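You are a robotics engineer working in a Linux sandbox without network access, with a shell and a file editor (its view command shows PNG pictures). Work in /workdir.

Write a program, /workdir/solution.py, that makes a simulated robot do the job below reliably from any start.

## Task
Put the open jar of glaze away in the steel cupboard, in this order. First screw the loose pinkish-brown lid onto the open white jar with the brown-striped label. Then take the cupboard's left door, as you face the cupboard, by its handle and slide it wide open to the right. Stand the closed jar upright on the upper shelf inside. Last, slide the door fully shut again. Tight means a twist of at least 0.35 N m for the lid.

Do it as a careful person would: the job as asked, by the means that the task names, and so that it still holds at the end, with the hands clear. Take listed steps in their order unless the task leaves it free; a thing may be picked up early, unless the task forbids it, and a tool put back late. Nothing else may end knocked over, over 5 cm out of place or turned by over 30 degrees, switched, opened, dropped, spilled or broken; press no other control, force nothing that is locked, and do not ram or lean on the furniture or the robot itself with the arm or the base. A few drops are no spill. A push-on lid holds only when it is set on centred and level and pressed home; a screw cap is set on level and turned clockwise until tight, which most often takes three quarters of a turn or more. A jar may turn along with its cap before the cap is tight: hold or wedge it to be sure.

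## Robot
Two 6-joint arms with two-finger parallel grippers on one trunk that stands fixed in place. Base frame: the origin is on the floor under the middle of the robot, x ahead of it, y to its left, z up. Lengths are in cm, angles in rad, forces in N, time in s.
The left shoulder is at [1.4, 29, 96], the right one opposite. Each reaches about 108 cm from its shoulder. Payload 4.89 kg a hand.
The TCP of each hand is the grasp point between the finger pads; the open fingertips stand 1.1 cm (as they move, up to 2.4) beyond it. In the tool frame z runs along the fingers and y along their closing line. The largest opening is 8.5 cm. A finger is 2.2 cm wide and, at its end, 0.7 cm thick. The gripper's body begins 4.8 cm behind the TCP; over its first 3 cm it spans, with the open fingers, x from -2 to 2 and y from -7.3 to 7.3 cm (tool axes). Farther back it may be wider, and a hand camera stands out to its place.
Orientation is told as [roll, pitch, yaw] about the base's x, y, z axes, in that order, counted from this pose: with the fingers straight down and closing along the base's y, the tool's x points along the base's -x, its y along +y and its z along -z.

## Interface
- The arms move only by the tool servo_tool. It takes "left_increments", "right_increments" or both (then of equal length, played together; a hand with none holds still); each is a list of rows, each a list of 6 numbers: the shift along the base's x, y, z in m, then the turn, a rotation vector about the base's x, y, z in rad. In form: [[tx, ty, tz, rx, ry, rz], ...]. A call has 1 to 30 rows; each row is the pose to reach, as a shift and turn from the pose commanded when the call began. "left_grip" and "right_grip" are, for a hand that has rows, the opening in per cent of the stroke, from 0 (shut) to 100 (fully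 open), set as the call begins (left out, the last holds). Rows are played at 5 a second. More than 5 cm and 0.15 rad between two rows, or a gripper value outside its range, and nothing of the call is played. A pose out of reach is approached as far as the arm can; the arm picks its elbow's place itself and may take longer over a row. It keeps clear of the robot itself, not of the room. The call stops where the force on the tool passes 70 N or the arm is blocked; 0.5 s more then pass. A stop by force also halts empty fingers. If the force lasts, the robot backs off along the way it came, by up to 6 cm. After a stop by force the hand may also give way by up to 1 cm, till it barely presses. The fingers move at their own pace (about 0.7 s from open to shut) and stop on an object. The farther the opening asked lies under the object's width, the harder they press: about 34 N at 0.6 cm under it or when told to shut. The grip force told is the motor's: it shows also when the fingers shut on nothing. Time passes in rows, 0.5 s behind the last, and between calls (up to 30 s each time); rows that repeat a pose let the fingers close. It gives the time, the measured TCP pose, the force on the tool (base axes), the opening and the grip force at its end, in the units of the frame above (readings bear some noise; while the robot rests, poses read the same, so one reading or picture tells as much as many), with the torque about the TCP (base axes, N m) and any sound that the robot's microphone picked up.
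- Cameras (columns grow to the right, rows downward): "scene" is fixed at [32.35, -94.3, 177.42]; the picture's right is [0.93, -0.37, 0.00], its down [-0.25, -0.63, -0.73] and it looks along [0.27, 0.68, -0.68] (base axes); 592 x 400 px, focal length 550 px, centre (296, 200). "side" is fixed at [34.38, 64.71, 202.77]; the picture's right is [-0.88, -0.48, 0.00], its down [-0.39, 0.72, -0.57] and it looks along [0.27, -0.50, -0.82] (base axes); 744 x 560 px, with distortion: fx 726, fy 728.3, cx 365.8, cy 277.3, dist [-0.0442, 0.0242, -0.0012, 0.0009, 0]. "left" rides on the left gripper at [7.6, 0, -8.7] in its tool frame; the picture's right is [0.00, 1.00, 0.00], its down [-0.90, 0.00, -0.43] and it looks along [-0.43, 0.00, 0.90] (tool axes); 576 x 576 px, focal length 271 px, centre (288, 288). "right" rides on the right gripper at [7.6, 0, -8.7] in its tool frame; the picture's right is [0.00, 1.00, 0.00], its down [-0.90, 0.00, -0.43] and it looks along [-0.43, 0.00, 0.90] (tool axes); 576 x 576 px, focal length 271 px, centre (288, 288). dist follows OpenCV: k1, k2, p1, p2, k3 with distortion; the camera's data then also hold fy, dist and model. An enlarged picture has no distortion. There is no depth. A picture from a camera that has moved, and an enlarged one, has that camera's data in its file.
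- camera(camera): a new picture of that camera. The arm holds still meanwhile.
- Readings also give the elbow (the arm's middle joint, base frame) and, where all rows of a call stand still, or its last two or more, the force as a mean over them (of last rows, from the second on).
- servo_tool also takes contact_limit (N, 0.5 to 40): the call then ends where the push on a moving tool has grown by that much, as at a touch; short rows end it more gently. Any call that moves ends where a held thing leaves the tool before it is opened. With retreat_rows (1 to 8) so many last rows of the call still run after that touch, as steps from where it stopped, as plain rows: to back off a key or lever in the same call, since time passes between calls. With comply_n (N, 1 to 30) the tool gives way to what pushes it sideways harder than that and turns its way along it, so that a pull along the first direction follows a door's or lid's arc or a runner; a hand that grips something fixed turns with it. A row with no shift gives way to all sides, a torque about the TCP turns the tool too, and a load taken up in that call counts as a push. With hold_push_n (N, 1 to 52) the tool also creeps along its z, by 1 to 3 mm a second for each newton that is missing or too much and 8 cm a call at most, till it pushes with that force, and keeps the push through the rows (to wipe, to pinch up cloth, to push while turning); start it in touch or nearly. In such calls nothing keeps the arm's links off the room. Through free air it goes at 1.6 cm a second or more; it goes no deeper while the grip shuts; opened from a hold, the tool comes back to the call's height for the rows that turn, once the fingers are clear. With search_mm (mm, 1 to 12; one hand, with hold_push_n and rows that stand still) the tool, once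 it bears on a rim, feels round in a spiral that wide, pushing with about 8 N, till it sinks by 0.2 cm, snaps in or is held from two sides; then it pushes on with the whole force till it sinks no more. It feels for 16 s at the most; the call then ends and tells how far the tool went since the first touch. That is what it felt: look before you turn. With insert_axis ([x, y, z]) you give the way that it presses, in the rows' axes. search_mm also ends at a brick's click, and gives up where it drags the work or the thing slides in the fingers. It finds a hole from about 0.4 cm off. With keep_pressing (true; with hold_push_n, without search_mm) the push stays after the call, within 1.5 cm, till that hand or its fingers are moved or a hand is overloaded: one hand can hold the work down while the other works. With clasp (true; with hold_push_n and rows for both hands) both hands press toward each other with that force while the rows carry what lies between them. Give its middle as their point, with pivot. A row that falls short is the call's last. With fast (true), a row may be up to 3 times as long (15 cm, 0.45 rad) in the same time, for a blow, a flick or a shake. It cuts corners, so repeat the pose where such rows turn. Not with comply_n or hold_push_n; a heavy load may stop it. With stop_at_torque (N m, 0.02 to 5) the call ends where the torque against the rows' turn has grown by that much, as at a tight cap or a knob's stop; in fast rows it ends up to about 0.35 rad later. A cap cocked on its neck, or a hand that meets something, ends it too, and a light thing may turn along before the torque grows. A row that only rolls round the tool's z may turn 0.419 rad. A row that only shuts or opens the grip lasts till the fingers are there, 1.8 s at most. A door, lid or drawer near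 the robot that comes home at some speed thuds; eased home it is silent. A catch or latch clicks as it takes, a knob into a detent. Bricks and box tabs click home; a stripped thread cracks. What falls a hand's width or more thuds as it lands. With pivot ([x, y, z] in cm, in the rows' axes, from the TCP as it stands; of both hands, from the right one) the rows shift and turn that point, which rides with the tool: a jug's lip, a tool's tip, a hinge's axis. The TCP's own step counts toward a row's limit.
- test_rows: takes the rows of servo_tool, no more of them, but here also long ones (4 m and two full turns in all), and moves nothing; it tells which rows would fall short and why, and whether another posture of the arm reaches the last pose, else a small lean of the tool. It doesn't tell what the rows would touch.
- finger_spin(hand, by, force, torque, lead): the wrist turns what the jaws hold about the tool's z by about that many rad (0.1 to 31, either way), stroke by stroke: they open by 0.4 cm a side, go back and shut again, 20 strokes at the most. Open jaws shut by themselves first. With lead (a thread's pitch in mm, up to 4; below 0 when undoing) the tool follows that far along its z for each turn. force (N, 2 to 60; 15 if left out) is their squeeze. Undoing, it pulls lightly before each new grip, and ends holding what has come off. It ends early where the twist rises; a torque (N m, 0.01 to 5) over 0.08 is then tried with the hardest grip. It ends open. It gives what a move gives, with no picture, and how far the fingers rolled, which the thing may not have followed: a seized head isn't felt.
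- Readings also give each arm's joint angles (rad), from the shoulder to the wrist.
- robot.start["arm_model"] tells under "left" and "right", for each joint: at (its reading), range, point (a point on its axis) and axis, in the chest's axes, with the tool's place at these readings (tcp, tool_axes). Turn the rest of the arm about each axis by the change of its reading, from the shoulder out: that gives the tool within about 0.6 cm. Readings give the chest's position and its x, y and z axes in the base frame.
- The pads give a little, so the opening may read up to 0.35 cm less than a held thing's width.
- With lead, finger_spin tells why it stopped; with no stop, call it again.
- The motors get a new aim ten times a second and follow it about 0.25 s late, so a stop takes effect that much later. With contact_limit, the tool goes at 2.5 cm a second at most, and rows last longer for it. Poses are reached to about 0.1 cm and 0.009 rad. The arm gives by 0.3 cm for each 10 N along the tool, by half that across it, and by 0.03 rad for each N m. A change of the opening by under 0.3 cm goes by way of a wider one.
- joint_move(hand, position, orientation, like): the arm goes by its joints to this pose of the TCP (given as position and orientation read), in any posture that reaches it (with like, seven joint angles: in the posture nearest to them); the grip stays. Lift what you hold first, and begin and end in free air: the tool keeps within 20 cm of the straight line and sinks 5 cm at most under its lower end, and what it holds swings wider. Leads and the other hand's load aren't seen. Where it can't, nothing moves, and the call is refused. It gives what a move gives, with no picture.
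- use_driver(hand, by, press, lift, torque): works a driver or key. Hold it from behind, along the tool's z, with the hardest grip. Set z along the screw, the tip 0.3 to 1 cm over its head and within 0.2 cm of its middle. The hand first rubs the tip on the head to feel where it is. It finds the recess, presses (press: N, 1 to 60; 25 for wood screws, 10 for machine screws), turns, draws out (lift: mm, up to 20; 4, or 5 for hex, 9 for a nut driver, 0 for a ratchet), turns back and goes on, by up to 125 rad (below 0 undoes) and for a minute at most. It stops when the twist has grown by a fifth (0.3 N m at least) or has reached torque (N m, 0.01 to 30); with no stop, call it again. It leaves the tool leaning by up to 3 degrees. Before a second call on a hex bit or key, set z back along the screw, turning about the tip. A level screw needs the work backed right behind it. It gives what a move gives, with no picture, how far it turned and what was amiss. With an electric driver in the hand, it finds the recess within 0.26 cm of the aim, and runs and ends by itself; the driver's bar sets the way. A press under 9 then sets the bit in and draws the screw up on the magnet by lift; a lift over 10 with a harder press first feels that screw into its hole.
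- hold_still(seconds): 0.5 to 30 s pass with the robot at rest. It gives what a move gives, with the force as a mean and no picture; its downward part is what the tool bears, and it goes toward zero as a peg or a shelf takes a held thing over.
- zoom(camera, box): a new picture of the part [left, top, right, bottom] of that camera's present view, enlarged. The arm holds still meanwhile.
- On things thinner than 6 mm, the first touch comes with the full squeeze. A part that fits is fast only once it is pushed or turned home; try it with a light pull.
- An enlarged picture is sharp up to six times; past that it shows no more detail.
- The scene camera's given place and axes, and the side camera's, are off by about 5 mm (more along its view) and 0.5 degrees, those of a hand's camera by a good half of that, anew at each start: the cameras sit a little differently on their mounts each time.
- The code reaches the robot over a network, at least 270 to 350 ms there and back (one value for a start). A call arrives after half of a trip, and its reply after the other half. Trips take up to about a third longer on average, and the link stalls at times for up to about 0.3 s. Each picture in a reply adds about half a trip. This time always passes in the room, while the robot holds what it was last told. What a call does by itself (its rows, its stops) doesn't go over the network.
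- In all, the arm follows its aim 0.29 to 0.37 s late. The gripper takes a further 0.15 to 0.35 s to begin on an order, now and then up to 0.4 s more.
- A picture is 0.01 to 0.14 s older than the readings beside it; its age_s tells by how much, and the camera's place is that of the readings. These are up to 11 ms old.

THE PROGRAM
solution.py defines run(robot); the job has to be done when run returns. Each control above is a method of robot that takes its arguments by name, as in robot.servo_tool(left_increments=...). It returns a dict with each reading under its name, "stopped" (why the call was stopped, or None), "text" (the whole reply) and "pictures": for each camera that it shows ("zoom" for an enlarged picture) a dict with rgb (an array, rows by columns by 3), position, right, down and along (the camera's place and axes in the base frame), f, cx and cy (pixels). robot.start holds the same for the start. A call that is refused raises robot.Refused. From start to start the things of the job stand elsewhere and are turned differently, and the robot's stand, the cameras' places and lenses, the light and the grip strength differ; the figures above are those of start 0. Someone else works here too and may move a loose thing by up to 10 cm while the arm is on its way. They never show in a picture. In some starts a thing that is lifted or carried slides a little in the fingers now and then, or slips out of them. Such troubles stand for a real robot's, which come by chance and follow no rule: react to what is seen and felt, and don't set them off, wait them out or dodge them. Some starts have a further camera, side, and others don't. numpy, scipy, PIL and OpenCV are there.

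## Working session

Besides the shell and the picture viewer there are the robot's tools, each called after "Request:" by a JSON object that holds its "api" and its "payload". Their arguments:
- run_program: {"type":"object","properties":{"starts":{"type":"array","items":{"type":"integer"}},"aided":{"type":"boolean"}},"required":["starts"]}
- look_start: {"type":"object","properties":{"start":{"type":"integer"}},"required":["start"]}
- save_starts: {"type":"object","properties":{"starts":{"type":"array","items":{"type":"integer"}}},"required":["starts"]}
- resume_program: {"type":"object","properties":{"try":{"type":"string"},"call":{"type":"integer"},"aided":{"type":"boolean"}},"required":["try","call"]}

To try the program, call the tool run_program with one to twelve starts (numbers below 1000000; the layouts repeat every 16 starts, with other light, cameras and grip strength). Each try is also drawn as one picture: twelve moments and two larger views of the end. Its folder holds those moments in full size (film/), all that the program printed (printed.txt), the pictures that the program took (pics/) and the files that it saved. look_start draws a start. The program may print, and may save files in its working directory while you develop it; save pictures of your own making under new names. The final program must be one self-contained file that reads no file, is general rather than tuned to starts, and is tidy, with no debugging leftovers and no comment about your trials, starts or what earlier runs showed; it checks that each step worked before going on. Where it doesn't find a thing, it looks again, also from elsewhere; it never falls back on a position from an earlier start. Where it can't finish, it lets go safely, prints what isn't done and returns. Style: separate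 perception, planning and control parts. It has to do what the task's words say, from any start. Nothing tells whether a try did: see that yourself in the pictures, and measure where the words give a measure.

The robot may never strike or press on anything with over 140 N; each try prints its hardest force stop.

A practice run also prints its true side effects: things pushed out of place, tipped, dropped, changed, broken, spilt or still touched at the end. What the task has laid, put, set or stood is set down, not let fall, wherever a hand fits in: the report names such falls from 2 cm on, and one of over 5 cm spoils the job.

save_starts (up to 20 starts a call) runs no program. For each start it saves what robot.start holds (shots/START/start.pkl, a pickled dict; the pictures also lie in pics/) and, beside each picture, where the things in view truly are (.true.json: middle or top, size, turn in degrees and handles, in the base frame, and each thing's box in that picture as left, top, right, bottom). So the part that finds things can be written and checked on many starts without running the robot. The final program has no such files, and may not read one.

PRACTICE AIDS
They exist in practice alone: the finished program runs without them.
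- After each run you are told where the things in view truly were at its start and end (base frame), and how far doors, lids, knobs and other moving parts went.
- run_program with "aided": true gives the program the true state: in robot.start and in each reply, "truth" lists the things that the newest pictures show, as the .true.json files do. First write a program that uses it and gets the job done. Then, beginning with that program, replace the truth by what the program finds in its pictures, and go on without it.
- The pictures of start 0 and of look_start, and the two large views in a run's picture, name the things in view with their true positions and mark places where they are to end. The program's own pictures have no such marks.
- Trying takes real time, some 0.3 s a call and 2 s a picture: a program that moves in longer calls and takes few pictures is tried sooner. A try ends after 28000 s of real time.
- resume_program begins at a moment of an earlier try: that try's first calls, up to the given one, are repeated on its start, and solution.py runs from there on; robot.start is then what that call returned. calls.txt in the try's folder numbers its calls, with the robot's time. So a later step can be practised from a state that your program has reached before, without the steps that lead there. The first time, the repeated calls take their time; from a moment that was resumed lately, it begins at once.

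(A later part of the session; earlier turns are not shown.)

```bash
cd /workdir/dev && cat p1b_cupboard.py p1c_rings.py
```

```text
def cupboard_edges():
    """Short strokes (first and last points) along the straight edges of the shut cupboard."""
    far, seam = -TOP_WIDTH, POST_V[1] - DOOR_WIDTH
    lines = [((0, 0, z), (0, far, z), 30) for z in (TOP_Z, APRON_Z)]
    lines += [((0, v, TOP_Z), (TOP_DEPTH, v, TOP_Z), 20) for v in (0, far)]
    lines += [((TOP_DEPTH, 0, TOP_Z), (TOP_DEPTH, far, TOP_Z), 20),
              ((FRONT_U, POST_V[1], SILL_Z), (FRONT_U, far - POST_V[1], SILL_Z), 15)]
    lines += [((FRONT_U, v, SILL_Z), (FRONT_U, v, LINTEL_Z - 4), 14)
              for v in (*POST_V, seam, far - POST_V[0], far - POST_V[1])]
    points = [np.linspace(start, end, count + 1) for start, end, count in lines]
    return (np.concatenate([line[:-1] for line in points]),
            np.concatenate([line[1:] for line in points]))


def edge_scores(views, tolerance, strokes):
    """A function that tells how well the strokes fit the views with the cupboard at some places.

    A place is the middle of the front edge and, scaled to about as many cm, the heading.
    """
    fields = [edge_field(view, tolerance) for view in views]
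    u, v, z = np.moveaxis(np.stack(strokes) + (0, TOP_WIDTH / 2, 0), -1, 0)

    def scores(places):
        x, y, heading = (places / (1, 1, TOP_DEPTH)).T[:, :, None, None]
        points = np.stack([x + u * np.cos(heading) - v * np.sin(heading),
                           y + u * np.sin(heading) + v * np.cos(heading), z + 0 * x], axis=-1)
        total = 0.0
        for view, edges in zip(views, fields):
            first, last = np.moveaxis(view.project(points), 1, 0)
            doubled = 2 * np.arctan2(*(last - first).T[::-1]).T
            seen = look_up(edges, (first + last) / 2, 0.0)
            total -= (seen[..., 0] * np.cos(doubled) + seen[..., 1] * np.sin(doubled)).mean(axis=1)
        return total / len(views)

    return scores


def front_guesses(view):
    """Rows of places that would put the top's front edge on a straight line in the view."""
    grey = np.clip(1.5 * view.rgb.mean(axis=-1), 0, 255).astype(np.uint8)
    segments = cv2.createLineSegmentDetector().detect(grey)[0].reshape(-1, 2, 2)
    segments = segments[np.argsort(-np.linalg.norm(segments[:, 1] - segments[:, 0], axis=1))[:60]]
    for first, last in view.on_plane(segments, TOP_Z)[..., :2]:
        length, middle = np.linalg.norm(last - first), (first + last) / 2
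        inward = (last - first)[::-1] * (1, -1) / length
        inward *= np.sign(inward @ middle)
        if 8.0 < length < 1.1 * TOP_WIDTH and 30.0 < inward @ middle < 120.0:
            slides = np.arange(-TOP_WIDTH / 2, TOP_WIDTH / 2, 2.0)[:, None] * inward[::-1] * (-1, 1)
            heading = math.atan2(inward[1], inward[0]) * TOP_DEPTH
            yield np.column_stack([middle + slides, np.full(len(slides), heading)])


def fit_cupboard(views, guess=None):
    """The cupboard's axes, near a guess or anywhere before the robot, and the score of the fit."""
    rough, fine = (edge_scores(views, tolerance, cupboard_edges()) for tolerance in (2.5, 1.0))
    if guess is None:
        rated = [(rough(places), places) for view in views for places in front_guesses(view)]
        rated.sort(key=lambda entry: -entry[0].max())
        starts = [climb(rough, places[scores.argmax()], (1.5, 1.0))[0] for scores, places in rated[:12]]
    else:
        starts = [np.array([*guess.outer((0, -TOP_WIDTH / 2, 0))[:2], guess.heading * TOP_DEPTH])]
    fits = [climb(fine, climb(rough, start, (0.6, 0.4))[0], (0.3, 0.15, 0.05)) for start in starts]
    (x, y, heading), score = max(fits, key=lambda fit: fit[1], default=(np.zeros(3), 0.0))
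    middle = floor_pose(x, y, heading / TOP_DEPTH)
    return middle.shifted(middle.axes[:, 1] * TOP_WIDTH / 2), score


@dataclass(frozen=True)
class Ring:
    """A round top: the mix of log colours in which it stands out, its edges and its depth.

    An edge is a radius and a sign, which is positive where the mix grows outward. On the
    side toward the camera the outline lies lower than the top by the depth. Slopes of the
    mix that are under the faint one count for little.
    """

    mix: tuple
    edges: tuple
    depth: float
    faint: float
    least_score: float

    def image(self, view):
        return np.log(view.rgb + 20.0) @ np.float32(self.mix)


LID_RING = Ring(mix=(1.0, -0.8, -0.2), edges=((3.2, -1),), depth=1.5, faint=0.15, least_score=0.52)
JAR_RIM = Ring(mix=(0.3, 0.4, 0.3), edges=((2.61, 1), (2.86, -1)), depth=0.0, faint=0.4, least_score=0.25)


@dataclass(frozen=True)
class Thing:
    """An upright round thing, known by the ring on its top."""

    name: str
    ring: Ring
    radius: float
    height: float
    foot: np.ndarray = None

    @property
    def top(self):
        return self.foot + self.height * UP

    def at(self, foot):
        return replace(self, foot=foot)


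LID = Thing("lid", LID_RING, 3.22, 1.5)
OPEN_JAR = Thing("jar", JAR_RIM, 3.78, 11.3)
COVERED_JAR = Thing("jar", LID_RING, 3.78, 11.95)
CLOSED_JAR = Thing("jar", LID_RING, 3.78, 11.65)


def ring_scores(view, ring, plane, grid, cell):
    """How well the ring fits with its middle at each point of a grid on a plane."""
    image, toward = ring.image(view), plane.inner(view.frame.point) - grid
    directions = 0.0
    for depth, side in ((0.0, 1), (ring.depth, -1)):
        flat = view.sample(plane.outer(grid - depth * UP), image)
        slope = np.nan_to_num(slopes(blurred(flat, 0.7)))
        shows = side * (slope[0] * toward[..., 0] + slope[1] * toward[..., 1]) > 0
        directions += shows * slope / np.sqrt((slope ** 2).sum(axis=0) + (ring.faint * cell) ** 2)
    span = cell * np.arange(-int(3.6 / cell), int(3.6 / cell) + 1)
    x, y = np.meshgrid(span, span)
    radius = np.hypot(x, y) + 1e-9
    weights = sum(sign * np.exp(-((radius - edge) / cell) ** 2) for edge, sign in ring.edges)
    weights /= np.abs(weights).sum() * radius
    return sum(cv2.filter2D(direction, -1, weights * part, borderType=cv2.BORDER_CONSTANT)
               for direction, part in zip(directions, (x, y)))


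def best_ring(views, ring, plane, reach, cell, tolerance=0.0):
    """The ring's middle on a plane, within reach of its origin along both axes, and the score."""
    spans = [cell * np.arange(-count, count + 1) for count in (np.add(reach, 4.0) / cell).astype(int)]
    x, y = np.meshgrid(*spans)
    grid = np.dstack([x, y, 0 * x])
    spread = np.ones((1 + 2 * round(tolerance / cell),) * 2)
    scores = np.mean([cv2.dilate(ring_scores(view, ring, plane, grid, cell), spread)
                      for view in views], axis=0)
    scores[(np.abs(x) > reach[0]) | (np.abs(y) > reach[1])] = -1.0
    peak = ndimage.label(scores >= scores.max() - 0.03)[0]
    weights = (scores - scores.max() + 0.03) * (peak == peak.flat[scores.argmax()])
    return plane.outer(np.tensordot(weights, grid, 2) / weights.sum()), float(scores.max())
```

```bash
cd /workdir/dev && cat p1d_clutter.py p1e_eye.py p2a_model.py p2b_route.py
```

```text
def pattern(view):
    """The fine pattern of a view in brightness and in colour."""
    logs = np.log(view.rgb + 20.0)
    mixes = np.dstack([logs.mean(axis=-1), 0.5 * (logs[..., 0] - logs[..., 2])])
    return blurred(mixes, 1.0) - blurred(mixes, 3.0)


def raised_points(views, cupboard):
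    """Points (cupboard axes) above the top at which the first view's edges show in the others."""
    def window(first, second):
        return blurred(first[..., 0] * second[..., 0] + first[..., 1] * second[..., 1], 2.2)

    own, *others = map(pattern, views)
    pixels = np.dstack(np.meshgrid(np.arange(own.shape[1]), np.arange(own.shape[0])))
    camera = views[0].frame.point
    rays = (views[0].on_plane(pixels, TOP_Z) - camera) / (TOP_Z - camera[2])
    heights = TOP_Z + np.arange(-6.0, 20.0, 0.5)
    energy = window(own, own)
    best, best_z = np.zeros_like(energy), np.zeros_like(energy)
    for z in heights:
        points = camera + rays * (z - camera[2])
        seen = [view.sample(points, image, 0.0) for view, image in zip(views[1:], others)]
        matches = [2 * window(own, other) / (energy + window(other, other) + 1e-4) for other in seen]
        match = 1.2 * np.mean(matches, axis=0) - 0.2 * np.min(matches, axis=0)
        best_z[match > best] = z
        best = np.maximum(best, match)
    steepness = np.linalg.norm(np.dstack(slopes(own)), axis=-1)
    sure = ((steepness > 0.6 * cv2.dilate(steepness, np.ones((13, 13))))
            & (best > 0.7) & (best_z > TOP_Z + 1.7) & (best_z < heights[-2]))
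    points = cupboard.inner(camera + rays[sure] * (best_z[sure, None] - camera[2]))
    on_top = (points[:, :2] > (1.0, 1.0 - TOP_WIDTH)) & (points[:, :2] < (TOP_DEPTH - 2.0, -1.0))
    return points[on_top.all(axis=1)]


class Eye:
    """A hand camera, whose place on the hand is corrected by the look of the fingers."""

    def __init__(self, hand):
        self.hand = hand
        camera = View(hand.body.robot.start["pictures"][hand.name]).frame
        self.tool_axes = camera.axes.T @ hand.pose.axes
        self.mount = hand.pose.inner(camera.point)

    def shot(self):
        """A new picture with the pose of the tool."""
        picture = self.hand.body.picture(self.hand.name)
        return picture, Pose(self.hand.pose.point, View(picture).frame.axes @ self.tool_axes)

    def view(self, shot=None):
        picture, tool = shot or self.shot()
        return View(picture, tool.outer(self.mount))

    def calibrate(self, shots):
        offsets = [camera_offset(self.view(shot), shot[1]) for shot in shots]
        self.mount = self.mount + np.median(offsets, axis=0)


def find_near(view, thing, reach=13.0):
    """The thing as it stands within reach of where it was, or None."""
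    rough, _ = best_ring([view], thing.ring, Pose(thing.top, np.eye(3)), (reach, reach), 0.1)
    top, score = best_ring([view], thing.ring, Pose(rough, np.eye(3)), (0.5, 0.5), 0.05)
    return thing.at(top - thing.height * UP) if score >= thing.ring.least_score else None


def find_on_top(views, thing, cupboard):
    """The thing as it stands anywhere on the cupboard's top, or None."""
    reach = np.array([TOP_DEPTH, TOP_WIDTH]) / 2
    middle = Pose(cupboard.outer((reach[0], -reach[1], TOP_Z + thing.height)), cupboard.axes)
    top, score = best_ring(views, thing.ring, middle, reach, 0.12, 0.12)
    return thing.at(at_height(top, TOP_Z)) if score >= thing.ring.least_score else None


def find_clutter(views, cupboard, things):
    """The points of everything on the top but these things, and the depth that the work needs."""
    points = raised_points(views, cupboard)
    feet = cupboard.inner([thing.foot for thing in things])
    for thing, foot in zip(things, feet):
        points = points[np.linalg.norm((points - foot)[:, :2], axis=1) > 1.5 * thing.radius]
    return points, max(feet[:, 0].max(), 18.0) + 14.0


# ----------------------------------------------------------------------------
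# Planning: the arms' kinematics, the room's clearance and the choice of paths
# ----------------------------------------------------------------------------

UPPER_ARM, FOREARM, WRIST_SIDE, WRIST_LINK, HAND_LENGTH = 42.5, 39.2, 13.4, 10.0, 24.21
ELBOW, WRIST = 2, 4


class Arm:
    """One arm's kinematics, with the elbow up and the wrist bent as at the start."""

    def __init__(self, name, start):
        model = start["arm_model"][name]
        self.name = name
        self.side = math.copysign(1.0, model["axis"][0][2])
        self.base = np.add(start["chest position"], model["point"][0])
        ranges = np.delete(model["range"], 2, axis=0)
        self.low, self.high = ranges[:, 0] + 0.1, ranges[:, 1] - 0.1
        self.low[[ELBOW, WRIST]] = 0.2, 0.35

    def links(self, joints):
        """The places and directions along the arm for rows of joint angles."""
        q = np.atleast_2d(joints)
        ahead, inward = self._plane(self.side * q[:, 0])

        def leaning(angle):
            return np.sin(angle)[:, None] * ahead + np.cos(angle)[:, None] * UP

        lean = q[:, 1] + q[:, 2] - q[:, 3] + math.pi / 2
        link = leaning(lean)
        elbow = self.base + UPPER_ARM * leaning(q[:, 1])
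        wrist = elbow + FOREARM * leaning(q[:, 1] + q[:, 2])
        z = np.cos(q[:, 4:5]) * inward + np.sin(q[:, 4:5]) * leaning(lean + math.pi / 2)
        x = -np.cos(q[:, 5:6]) * link - np.sin(q[:, 5:6]) * self.side * np.cross(z, link)
        tcp = wrist + WRIST_SIDE * inward + WRIST_LINK * link + HAND_LENGTH * z
        return inward, elbow, wrist, link, tcp, np.stack([x, np.cross(z, x), z], axis=-1)

    def poses(self, joints):
        return list(map(Pose, *self.links(joints)[-2:]))

    def solve(self, poses):
        """Joint angles for a run of poses, or None if the arm cannot follow it."""
        axes = np.array([pose.axes for pose in poses])
        x, z = axes[:, :, 0], axes[:, :, 2]
        centre = np.array([pose.point for pose in poses]) - HAND_LENGTH * z - self.base
        distance = np.hypot(centre[:, 0], centre[:, 1])
        if distance.min() < WRIST_SIDE + 3.0:
            return None
        heading = (np.arctan2(centre[:, 1], centre[:, 0])
                   - self.side * np.arcsin(WRIST_SIDE / distance))
        ahead, inward = self._plane(heading)
        bend = np.arccos(np.clip((z * inward).sum(1), -1, 1))
        lean = np.arctan2((z * ahead).sum(1), z[:, 2]) - math.pi / 2
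        link = np.sin(lean)[:, None] * ahead + np.cos(lean)[:, None] * UP
        wrist = centre - WRIST_LINK * link
        out, up = (wrist * ahead).sum(1), wrist[:, 2]
        cosine = (out ** 2 + up ** 2 - UPPER_ARM ** 2 - FOREARM ** 2) / (2 * UPPER_ARM * FOREARM)
        elbow = np.arccos(np.clip(cosine, -1, 1))
        shoulder = np.arctan2(out, up) - np.arctan2(FOREARM * np.sin(elbow),
                                                    UPPER_ARM + FOREARM * np.cos(elbow))
        pitch = (shoulder + elbow + math.pi / 2 - lean - self.low[3]) % math.tau + self.low[3]
        roll = np.arctan2(self.side * (np.cross(x, link) * z).sum(1), -(link * x).sum(1))
        q = np.column_stack([self.side * heading, shoulder, elbow, pitch, bend, roll])
        smooth = len(q) < 2 or np.abs(np.diff(q, axis=0)).max() < 0.45
        return q if smooth and self.allows(q) else None

    def allows(self, joints):
        """Whether joint angles lie within the ranges and away from the singular poses."""
        q = np.atleast_2d(joints)
        out = (UPPER_ARM * np.sin(q[:, 1]) + FOREARM * np.sin(q[:, 1] + q[:, 2])
               + WRIST_LINK * np.cos(q[:, 1] + q[:, 2] - q[:, 3]))
        return bool(np.all(q >= self.low) and np.all(q <= self.high) and np.all(out > 12.0))

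    def balls(self, joints, opening, load=()):
        """Balls that cover the arm, the hand and its load: centres and radii."""
        inward, elbow, wrist, link, tcp, axes = self.links(joints)
        shoulder = self.base + 13.8 * inward
        corner = wrist + WRIST_SIDE * inward
        centre = corner + WRIST_LINK * link
        rods = [(shoulder + 0.25 * (elbow - self.base), elbow + 13.8 * inward, 5.2, 7),
                (elbow + 15.5 * inward, elbow + inward, 6.4, 4),
                (elbow + 0.7 * inward, wrist + 0.7 * inward, 4.4, 10),
                (wrist - 2.0 * inward, corner, 4.5, 5),
                (corner - 2.5 * link, centre, 4.5, 4),
                (centre - 2.5 * axes[:, :, 2], tcp - 13.0 * axes[:, :, 2], 4.3, 5)]
        centres = [np.linspace(a, b, count, axis=1) for a, b, _, count in rods]
        radii = [np.full(count, radius) for _, _, radius, count in rods]
        hand = np.array(hand_balls(opening) + list(load))
        centres.append(tcp[:, None] + np.einsum("nij,kj->nki", axes, hand[:, :3]))
        return np.concatenate(centres, axis=1), np.concatenate(radii + [hand[:, 3]])

    def _plane(self, heading):
        cos, sin, zero = np.cos(heading), np.sin(heading), np.zeros_like(heading)
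        return np.column_stack([cos, sin, zero]), self.side * np.column_stack([-sin, cos, zero])


UPPER_BALLS, FOREARM_BALLS = slice(0, 11), slice(11, 19)
WRIST_BALLS, HAND_BALLS, FINGER_BALLS = slice(26, None), slice(35, None), slice(39, None)


def hand_balls(opening):
    """Balls (x, y, z, radius) in tool axes that cover the gripper and its camera."""
    half, tip = opening / 2, fingertip_reach(opening)
    balls = [(0, 0, -9.8, 4.0), (7.9, 0, -10.2, 2.2), (5.0, 0, -11.5, 1.6), (-4.0, 0, -10.7, 2.3)]
    for side in (-1, 1):
        balls += [(0, side * (half + 0.3), tip - 1.0, 1.0), (0, side * (half + 0.7), tip - 2.7, 1.2),
                  (0, side * (half + 1.4), tip - 4.6, 1.6), (0, side * (half / 2 + 3.3), -6.3, 2.0),
                  (0, side * 2.2, -6.9, 2.2)]
    return balls


def box_distance(points, low, high):
    """The distance of points from an upright box, negative inside it."""
    beyond = np.maximum(np.subtract(low, points), np.subtract(points, high))
    return np.linalg.norm(np.maximum(beyond, 0), axis=-1) + np.minimum(beyond.max(axis=-1), 0)


def post_distance(points, foot, radius, height):
    """The distance of points from an upright cylinder, negative inside it."""
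    out = np.linalg.norm(points[..., :2] - foot[:2], axis=-1) - radius
    up = np.abs(points[..., 2] - foot[2] - height / 2) - height / 2
    return np.hypot(np.maximum(out, 0), np.maximum(up, 0)) + np.minimum(np.maximum(out, up), 0)


class Clutter:
    """The distance from whatever stands on the cupboard's top, in its axes.

    Glass hardly shows in the pictures, so the top counts as full behind a given depth.
    """

    ORIGIN = np.array([-15.0, -TOP_WIDTH - 15.0, TOP_Z])
    SHAPE = (int(TOP_DEPTH) + 30, int(TOP_WIDTH) + 30, 40)

    def __init__(self, points=(), depth=0.0):
        heights = np.full(self.SHAPE[:2], -1.0)
        heights[15 + int(min(depth, TOP_DEPTH - 5)):-15, 15:-15] = 15.0
        cells = np.round(np.reshape(points, (-1, 3)) - self.ORIGIN).astype(int)
        np.maximum.at(heights, (cells[:, 0], cells[:, 1]), cells[:, 2])
        self.grid = ndimage.distance_transform_edt(np.arange(self.SHAPE[2]) > heights[..., None]) - 0.3

    def distance(self, points):
        index = points - self.ORIGIN
        inside = np.clip(index, 0, np.subtract(self.SHAPE, 1))
        near = ndimage.map_coordinates(self.grid, np.moveaxis(inside, -1, 0), order=1)
        return np.hypot(np.maximum(near, 0), np.linalg.norm(index - inside, axis=-1))


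@dataclass(frozen=True)
class Room:
    """Everything that an arm has to keep clear of."""

    cupboard: Pose
    clutter: Clutter
    things: dict = field(default_factory=dict)
    door: float = 0.0
    parked: tuple = ()
    handle: bool = True

    def having(self, thing):
        return replace(self, things={**self.things, thing.name: thing})

    def without(self, thing):
        others = {name: other for name, other in self.things.items() if name != thing.name}
        return replace(self, things=others)

    def distance(self, points, leeway=0.0):
        """The distance of points from the room; for each, the top and shelf lie lower by its leeway."""
        local = self.cupboard.inner(points)
        left, right = POST_V[0], -TOP_WIDTH - POST_V[0]
        supports = [((0, -TOP_WIDTH, APRON_Z), (TOP_DEPTH, 0, TOP_Z)),
                    ((SHELF_U - 1, right, 0), (TOP_DEPTH, left, SHELF_Z))]
        boxes = [((FRONT_U - 1, right, LINTEL_Z), (TOP_DEPTH, left, APRON_Z)),
                 ((FRONT_U, POST_V[1], 0), (TOP_DEPTH, left, APRON_Z)),
                 ((FRONT_U, right, 0), (TOP_DEPTH, POST_V[1] - self.door, APRON_Z)),
                 ((-300, -300, 0), (TOP_DEPTH, -TOP_WIDTH - 35, TOP_Z + 10))]
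        bars = [-TOP_WIDTH - HANDLE[1]] + [HANDLE[1] - self.door] * self.handle
        boxes += [((HANDLE[0] - 0.7, v - 1, HANDLE[2] - 7), (FRONT_U, v + 1, HANDLE[2] + 7))
                  for v in bars]
        gaps = [box_distance(local, *box) for box in boxes]
        gaps += [box_distance(local + np.multiply.outer(leeway, UP), *box) for box in supports]
        gaps += [self.clutter.distance(local), TOP_DEPTH - local[..., 0], 55.0 - local[..., 1]]
        gaps += [post_distance(points, thing.foot, thing.radius, thing.height)
                 for thing in self.things.values()]
        return np.min(gaps, axis=0)

    def clearance(self, arm, joints, opening=FULL_OPENING, load=()):
        """For each row of joint angles, the least gap to the room and the robot itself."""
        centres, radii = arm.balls(joints, opening, load)
        stand = [box_distance(centres, (-13, -57, 73), (17, 57, 80)),
                 post_distance(centres, (0, 0, 0), 8.0, 80.0),
                 post_distance(centres, (-8, 0, 0), 4.0, 150.0),
                 np.linalg.norm(centres - (-4.0, 0.0, 155.0), axis=-1) - 10.0]
        leeway = np.where(np.arange(len(radii)) >= FINGER_BALLS.start, 3.0, 0.0)
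        gaps = [(np.min(stand + [self.distance(centres, leeway)], axis=0) - radii).min(axis=1)]
        own = WRIST_BALLS
        base = post_distance(centres[:, own], arm.base - 16.0 * UP, 7.0, 24.0)
        gaps.append((base - radii[own]).min(axis=1))
        gaps.append(ball_gap(centres[:, own], radii[own], centres[:, UPPER_BALLS], radii[UPPER_BALLS]))
        gaps.append(ball_gap(centres[:, HAND_BALLS], radii[HAND_BALLS],
                             centres[:, FOREARM_BALLS], radii[FOREARM_BALLS]) + 1.5)
        if self.parked:
            gaps.append(ball_gap(centres, radii, *self.parked) - 2.0)
        return np.min(gaps, axis=0)


def ball_gap(centres, radii, others, other_radii):
    """The least gap between two sets of balls, for each row of them."""
    squares = ((centres ** 2).sum(-1)[:, :, None] + (others ** 2).sum(-1)[:, None]
               - 2 * centres @ np.swapaxes(others, 1, 2))
    return (np.sqrt(np.maximum(squares, 0)) - radii[:, None] - other_radii).min(axis=(1, 2))


REST = np.array([-0.9, -0.5, 1.7, 1.2, math.pi / 2, 0.0])
JOINT_WEIGHTS = np.array([1.0, 1.0, 0.7, 0.4, 0.35, 0.15])


def joint_distance(first, second):
    return np.linalg.norm((first - second) * JOINT_WEIGHTS, axis=-1)


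def joint_line(start, end, step=0.025):
    return np.linspace(start, end, 2 + int(joint_distance(start, end) / step))


class Router:
    """Finds a clear way through an arm's joint space: two trees grow toward each other."""

    MARGIN, ATTEMPTS = 4.0, 1200

    def __init__(self, room, arm, start, goal, opening, load=()):
        self.arm, self.gaps = arm, lambda joints: room.clearance(arm, joints, opening, load)
        self.ends = np.array([np.clip(start, arm.low, arm.high), goal])
        self.end_gaps = self.gaps(self.ends)
        self.random = np.random.default_rng(0)

    def corners(self):
        """The joint angles at the corners of the way, or None."""
        start, goal = self.ends
        if self._clear(start, goal):
            return [start, goal]
        trees = [[[start]], [[goal]]]
        for attempt in range(self.ATTEMPTS):
            grown, other = trees[attempt % 2], trees[1 - attempt % 2]
            aim = (start + (goal - start) * self.random.random()
                   + self.random.normal(size=6) * (0.3 + min(1.0, attempt / 400)))
            branch = min(grown, key=lambda way: joint_distance(way[-1], aim))
            stride = self.random.uniform(0.1, 0.5) / joint_distance(branch[-1], aim)
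            corner = branch[-1] + (aim - branch[-1]) * min(1.0, stride)
            if not self._clear(branch[-1], corner):
                continue
            grown.append(branch + [corner])
            meeting = min(other, key=lambda way: joint_distance(way[-1], corner))
            if self._clear(corner, meeting[-1]):
                way = grown[-1] + meeting[::-1]
                return self._shortened(way[::-1] if attempt % 2 else way)
        return None

    def _clear(self, start, end):
        """Whether a straight joint move keeps the margin, which is less near a tight end."""
        line = joint_line(start, end)
        if not self.arm.allows(line):
            return False
        needed = np.full(len(line), self.MARGIN)
        for joints, gap in zip(self.ends, self.end_gaps):
            needed = np.minimum(needed, gap - 0.3 + 8.0 * joint_distance(line, joints))
        return bool(np.all(self.gaps(line) >= needed))

    def _shortened(self, way):
        for _ in range(40):
            if len(way) < 3:
                break
            i, j = sorted(self.random.choice(len(way) - 1, 2, replace=False))
            first, second = (way[k] + (way[k + 1] - way[k]) * self.random.random() for k in (i, j))
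            if self._clear(first, second):
                way = way[:i + 1] + [first, second] + way[j + 1:]
        return way
```

```bash
cd /workdir/dev && cat p2c_plans.py p3_control.py
```

```text
LID_OPENING, HANDLE_OPENING = 7.85, 4.0
LID_LIFT, LID_SEAT_Z = 15.0, 10.5
JAR_GRIP_Z = 7.0
SCREW_STROKE = 5.4
SHELF_DEPTH = SHELF_U + 8.0


@dataclass(frozen=True)
class Plan:
    """The tool's key poses in a step: in to the grip, on with the thing, out without it."""

    way_in: list
    way_on: list
    way_out: list = ()
    opening: float = FULL_OPENING
    joints: np.ndarray = None
    score: float = 0.0

    @property
    def grip(self):
        return self.way_in[-1]

    def shifted(self, shift):
        ways = ("way_in", "way_on", "way_out")
        return replace(self, **{way: [pose.shifted(shift) for pose in getattr(self, way)] for way in ways})


@dataclass(frozen=True)
class Load:
    """A thing in the hand, as it stood while the tool had a certain pose."""

    thing: Thing
    grip: Pose

    @property
    def balls(self):
        """Balls in tool axes that cover the thing."""
        thing, radius = self.thing, min(1.3, self.thing.height / 2)
        heights = np.linspace(radius, thing.height - radius, math.ceil(thing.height / 4))
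        centres = [thing.foot + z * UP + (thing.radius - radius) * level(angle)
                   for z in heights for angle in np.arange(8) * math.tau / 8]
        return [(*centre, radius) for centre in self.grip.inner(centres)]

    def tool_for(self, foot, swing=0.0):
        """The tool's pose when it has brought the thing's foot to a place and swung it round."""
        return self.grip.turned(swing, self.thing.foot).shifted(foot - self.thing.foot)

    def thing_at(self, tool):
        return self.thing.at(tool.outer(self.grip.inner(self.thing.foot)))


def ranked(plans):
    return sorted(filter(None, plans), key=lambda plan: -plan.score)


def best_plan(plans):
    return next(iter(ranked(plans)), None)


class Planner:
    """Picks, for one arm, the clearest of many ways to do each step; None if there is none."""

    LEAST_GAP, AMPLE_GAP = 0.6, 3.0
    HANDY_REACH = 78.0

    def __init__(self, arm, room):
        self.arm, self.room = arm, room

    def survey(self, v):
        """Four poses in front of the top from which the hand camera sees it around v."""
        cupboard = self.room.cupboard
        axes = tool_axes(cupboard.heading, 1.06, math.pi)
        places = np.array([(-3, v - 14, 128), (-3, v, 129), (-4, v + 14, 127), (4, v + 3, 120)])
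        plans = []
        for back in (0.0, 4.0, 8.0, 12.0, 16.0):
            poses = [Pose(point, axes) for point in cupboard.outer(places - (back, 0, back / 2))]
            plans.append(self._rated(Plan(poses, []), self.room, cost=0.2 * back))
        return best_plan(plans)

    def lid_pick(self, lid, jar):
        """Take the lid from above, leaning if need be, so that it can be set on the jar."""
        plans = []
        for heading, lean in itertools.product(np.arange(24) * math.tau / 24, (0.0, 0.25, 0.5, 0.7)):
            grip = Pose(lid.top + 0.3 * UP, tool_axes(heading, math.pi / 2 - lean)).backed(0.25 + 0.7 * lean)
            entry = grip.backed(LID_LIFT / math.cos(lean))
            plan = Plan([entry, grip.backed(3.5), grip], [grip.shifted(UP), entry], (), LID_OPENING)
            plans.append(self._rated(plan, self.room.without(lid), Load(lid, grip), 1.5 * lean))
        return next((plan for plan in ranked(plans) if self.lid_setting(Load(lid, plan.grip), jar)), None)

    def lid_setting(self, load, jar):
        """Hold the lid beside the jar's mouth, where both can be seen, and then set it on."""
        lean = math.acos(min(1.0, -load.grip.axes[2, 2]))
        plans = []
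        for swing in np.linspace(-1.5, 1.5, 11):
            seat = load.tool_for(jar.foot + LID_SEAT_Z * UP, swing)
            entry = seat.shifted(4.5 * UP - (4.0 + 5.0 * lean) * level(seat.heading))
            plan = Plan([entry], [seat.shifted(2.5 * UP), seat], [seat.backed(5.0)], LID_OPENING)
            plans.append(self._rated(plan, self.room.without(jar).without(LID), load, 0.5 * abs(swing)))
        return best_plan(plans)

    def screwing(self, jar):
        """Take the lid on the jar from above, with the wrist wound back for a whole stroke."""
        plans = []
        for heading in np.arange(36) * math.tau / 36:
            grip = Pose(jar.top + 0.55 * UP, tool_axes(heading, math.pi / 2))
            stroke = [grip.turned(-angle, jar.foot) for angle in np.linspace(0, SCREW_STROKE, 5)]
            plan = Plan([grip.backed(4.0), grip], stroke, [stroke[-1].backed(4.0)], LID_OPENING)
            plans.append(self._rated(plan, self.room.without(jar), least_elbow=0.45))
        return best_plan(plans)

    def staging(self, jar):
        """Bring the jar, barely lifted, to a free place that is handy."""
        for foot in self._free_places(jar):
            plans = []
            for plan, cost in self._side_grips(jar):
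                load, shift = Load(jar, plan.grip), foot - jar.foot
                way_on = [plan.grip.shifted(step) for step in (1.5 * UP, shift + 1.5 * UP, shift)]
                plan = replace(plan, way_on=way_on, way_out=plan.shifted(shift).way_in[-2::-1])
                plans.append(self._rated(plan, self.room.without(jar), load, cost))
            if any(plans) and Planner(self.arm, self.room.having(jar.at(foot))).handy(jar.at(foot)):
                return best_plan(plans)
        return None

    def handy(self, jar):
        """Whether the jar can be closed where it stands and be put away from there."""
        lid, cleared = self.room.things.get("lid"), Planner(self.arm, self.room.without(LID))
        return bool(cleared.screwing(COVERED_JAR.at(jar.foot)) and (not lid or self.lid_pick(lid, jar))
                    and cleared.shelving(CLOSED_JAR.at(jar.foot)))

    def shelving(self, jar):
        """Carry the jar off the top, down before the open door and onto the shelf."""
        cupboard = self.room.cupboard
        room = replace(self.room.without(jar), door=DOOR_TRAVEL)
        picks = []
        for plan, cost in self._side_grips(jar):
            lifted, ahead = plan.grip.shifted(3.0 * UP), at_height(plan.grip.axes[:, 2], 0.0)
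            back = (cupboard.inner(jar.foot)[0] + 7.0) / (ahead @ cupboard.axes[:, 0])
            way_on = [lifted, lifted.shifted(-back * ahead)]
            picks.append(self._rated(replace(plan, way_on=way_on), room, Load(jar, plan.grip), cost))
        slants = (-0.15, -0.3, -0.45, -0.6, 0.3, 0.5)
        plans = []
        for pick, slant, v in itertools.product(ranked(picks)[:6], slants, (-25, -30, -35)):
            swing = math.remainder(cupboard.heading + slant - pick.grip.heading, math.tau)
            foot = cupboard.outer((SHELF_DEPTH, v, SHELF_Z))
            outward = -(SHELF_DEPTH + 7.0) * level(cupboard.heading + slant / 2) / math.cos(slant / 2)
            feet = [at_height(foot + outward, TOP_Z + 3.0), at_height(foot + outward, SHELF_Z + 12.0),
                    foot + 3.5 * UP + 0.6 * outward, foot + 3.5 * UP, foot]
            load = Load(jar, pick.grip)
            way_on = pick.way_on + [load.tool_for(place, swing) for place in feet]
            way_out = [way_on[-1].backed(7.5), way_on[-1].backed(7.5).shifted(0.6 * outward)]
            cost = self.AMPLE_GAP - pick.score + 0.5 * abs(slant) + 0.02 * abs(v + 27)
            plans.append(self._rated(replace(pick, way_on=way_on, way_out=way_out), room, load, cost))
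        return best_plan(plans)

    def sliding(self, travel):
        """Take the door by its handle and slide it till it stands that far open."""
        cupboard = self.room.cupboard
        room = replace(self.room, door=0.0, handle=False)
        plans = []
        for slant, pitch in itertools.product((0.0, -0.2, 0.2), (0.5, 0.65, 0.8, 0.95)):
            axes = tool_axes(cupboard.heading + slant, pitch, math.pi)
            grip, end = (Pose(cupboard.outer(HANDLE - (0, door, 0)), axes).backed(0.3)
                         for door in (self.room.door, travel))
            outward = -7.0 * cupboard.axes[:, 0]
            plan = Plan([grip.shifted(outward), grip], [end], [end.shifted(outward)], HANDLE_OPENING)
            plans.append(self._rated(plan, room, cost=0.5 * abs(slant) + pitch))
        return best_plan(plans)

    def _free_places(self, thing):
        """Places near the top's front with room for the hand around a thing, the best first."""
        grid = itertools.product(range(6, 20, 2), range(-66, -20, 3), [TOP_Z])
        feet = self.room.cupboard.outer(list(grid))
        gaps = self.room.without(thing).distance(feet + 2.0 * UP, leeway=20.0)
        reaches = np.linalg.norm((feet - self.arm.base)[:, :2], axis=1)
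        merits = (np.minimum(gaps, 12.0) - 1.5 * np.maximum(reaches - self.HANDY_REACH, 0)
                  - 0.1 * np.linalg.norm(feet - thing.foot, axis=1))
        return [feet[index] for index in np.argsort(-merits)[:20] if gaps[index] > thing.radius + 2]

    def _side_grips(self, jar):
        for slant, pitch in itertools.product(np.linspace(-1.2, 1.2, 17), (0.35, 0.45)):
            heading = self.room.cupboard.heading + slant
            grip = Pose(jar.foot + JAR_GRIP_Z * UP - 0.4 * level(heading), tool_axes(heading, pitch))
            entry = Pose(at_height(grip.backed(15.0).point, TOP_Z + 19.0), grip.axes)
            yield Plan([entry, grip.backed(7.5), grip], []), 0.5 * abs(slant)

    def _rated(self, plan, room, load=None, cost=0.0, least_elbow=0.0):
        """The plan with its first joint angles and its score, or None if it cannot be followed."""
        ways = [plan.way_in, [plan.grip, *plan.way_on], [[plan.grip, *plan.way_on][-1], *plan.way_out]]
        runs = [way[:1] + interpolate(way, 2.0, 0.15) for way in ways]
        joints = self.arm.solve(sum(runs, []))
        if joints is None or joints[:, ELBOW].min() < least_elbow:
            return None
        parts = np.split(joints, np.cumsum([len(run) for run in runs[:2]]))
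        gap = min(room.clearance(self.arm, part, plan.opening, balls).min()
                  for part, balls in zip(parts, ((), load.balls if load else (), ())))
        strain = sum(max(0.0, 0.8 - joints[:, joint].min()) for joint in (ELBOW, WRIST))
        score = min(gap, self.AMPLE_GAP) - 2.0 * strain - cost
        return replace(plan, joints=joints[0], score=score) if gap >= self.LEAST_GAP else None


# ----------------------------------------------------------------------------
# Control: paths become robot calls
# ----------------------------------------------------------------------------

class Body:
    """The link to the robot and its latest readings."""

    def __init__(self, robot):
        self.robot = robot
        self.readings = dict(robot.start)

    def call(self, control, **arguments):
        try:
            reply = getattr(self.robot, control)(**arguments)
        except self.robot.Refused as refusal:
            raise Setback(f"the robot refused a call: {refusal}") from refusal
        self.readings.update(reply)
        return reply

    def picture(self, camera):
        return self.call("camera", camera=camera)["pictures"][camera]


class Hand:
    """Moves one arm and reads its senses."""

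    ROWS, ROW_TURN = 28, 0.11
    TOUCHED, TWISTED, PARTED = "force on the tool changed", "torque grew", "left the tool"

    def __init__(self, body, name):
        self.body, self.name = body, name
        self.arm = Arm(name, body.robot.start)

    def _reading(self, name):
        return np.array(self.body.readings[f"{self.name}_{name}"], float)

    @property
    def pose(self):
        axes = Rotation.from_euler("xyz", self._reading("orientation")).as_matrix() @ FINGERS_DOWN
        return Pose(self._reading("position"), axes)

    @property
    def joints(self):
        return np.delete(self._reading("joint angles"), 2)

    @property
    def force(self):
        return self._reading("wrist_force")

    @property
    def torque(self):
        return self._reading("wrist_torque")

    @property
    def opening(self):
        return float(self._reading("width"))

    def servo(self, rows, opening=None, awaited=None, **options):
        """Play rows; tell whether the awaited stop came. Any other stop is a setback."""
        options[f"{self.name}_increments"] = np.array(rows).tolist()
        if opening is not None:
            options[f"{self.name}_grip"] = 100 * min(opening / FULL_OPENING, 1.0)
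        stopped = self.body.call("servo_tool", **options)["stopped"]
        return bool(stopped) and expect(awaited and awaited in stopped, stopped)

    def play(self, poses, **options):
        """Take the tool through poses, one a row."""
        origin, poses = self.pose, [*poses, poses[-1]]
        for first in range(0, len(poses), self.ROWS):
            part = poses[first:first + self.ROWS]
            rows = [[*(pose.point - origin.point) / 100, *turn_between(origin.axes, pose.axes)]
                    for pose in part]
            if self.servo(rows, **options):
                return True
            origin = part[-1]
        return False

    def glide(self, poses, step=2.5, **options):
        """Move in straight lines through poses, by a step in each row."""
        return self.play(interpolate([self.pose, *poses], step, self.ROW_TURN), **options)

    def feel(self, poses, step=0.5, limit=5.0):
        """Move slowly through poses; tell whether something was touched."""
        return self.glide(poses, step, awaited=self.TOUCHED, contact_limit=limit)

    def set_opening(self, opening):
        self.play([self.pose] * 5, opening=opening)

    def follow(self, corners):
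        """Move along straight lines in joint space."""
        joints = np.concatenate([joint_line(*pair, 0.004) for pair in zip(corners, corners[1:])])
        poses = self.arm.poses(joints)
        points = np.array([pose.point for pose in poses])
        axes = Rotation.from_matrix([pose.axes for pose in poses])
        shares = np.max([np.linalg.norm(np.diff(points, axis=0), axis=1) / 3.5,
                         (axes[1:] * axes[:-1].inv()).magnitude() / 0.1,
                         np.abs(np.diff(joints, axis=0)).max(axis=1) / 0.14], axis=0)
        rows = np.searchsorted(np.cumsum(shares), np.arange(1, shares.sum()))
        self.play(interpolate([self.pose, poses[0]]) + [poses[row] for row in rows] + poses[-1:])

    def twist(self, angles, torque, **options):
        """Roll clockwise, to an angle in each row; tell whether the torque grew by that much."""
        rows = np.outer(angles, [0, 0, 0, *self.pose.axes[:, 2]])
        return self.servo(rows, awaited=self.TWISTED, stop_at_torque=torque, **options)

    def press(self, force):
        """Go down, in touch with something, till the push on it is about that force."""
        for _ in range(6):
            missing = force - self.force[2]
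            if abs(missing) > 2.0:
                self.glide([self.pose.shifted(-0.04 * missing * UP)], 0.3)
```

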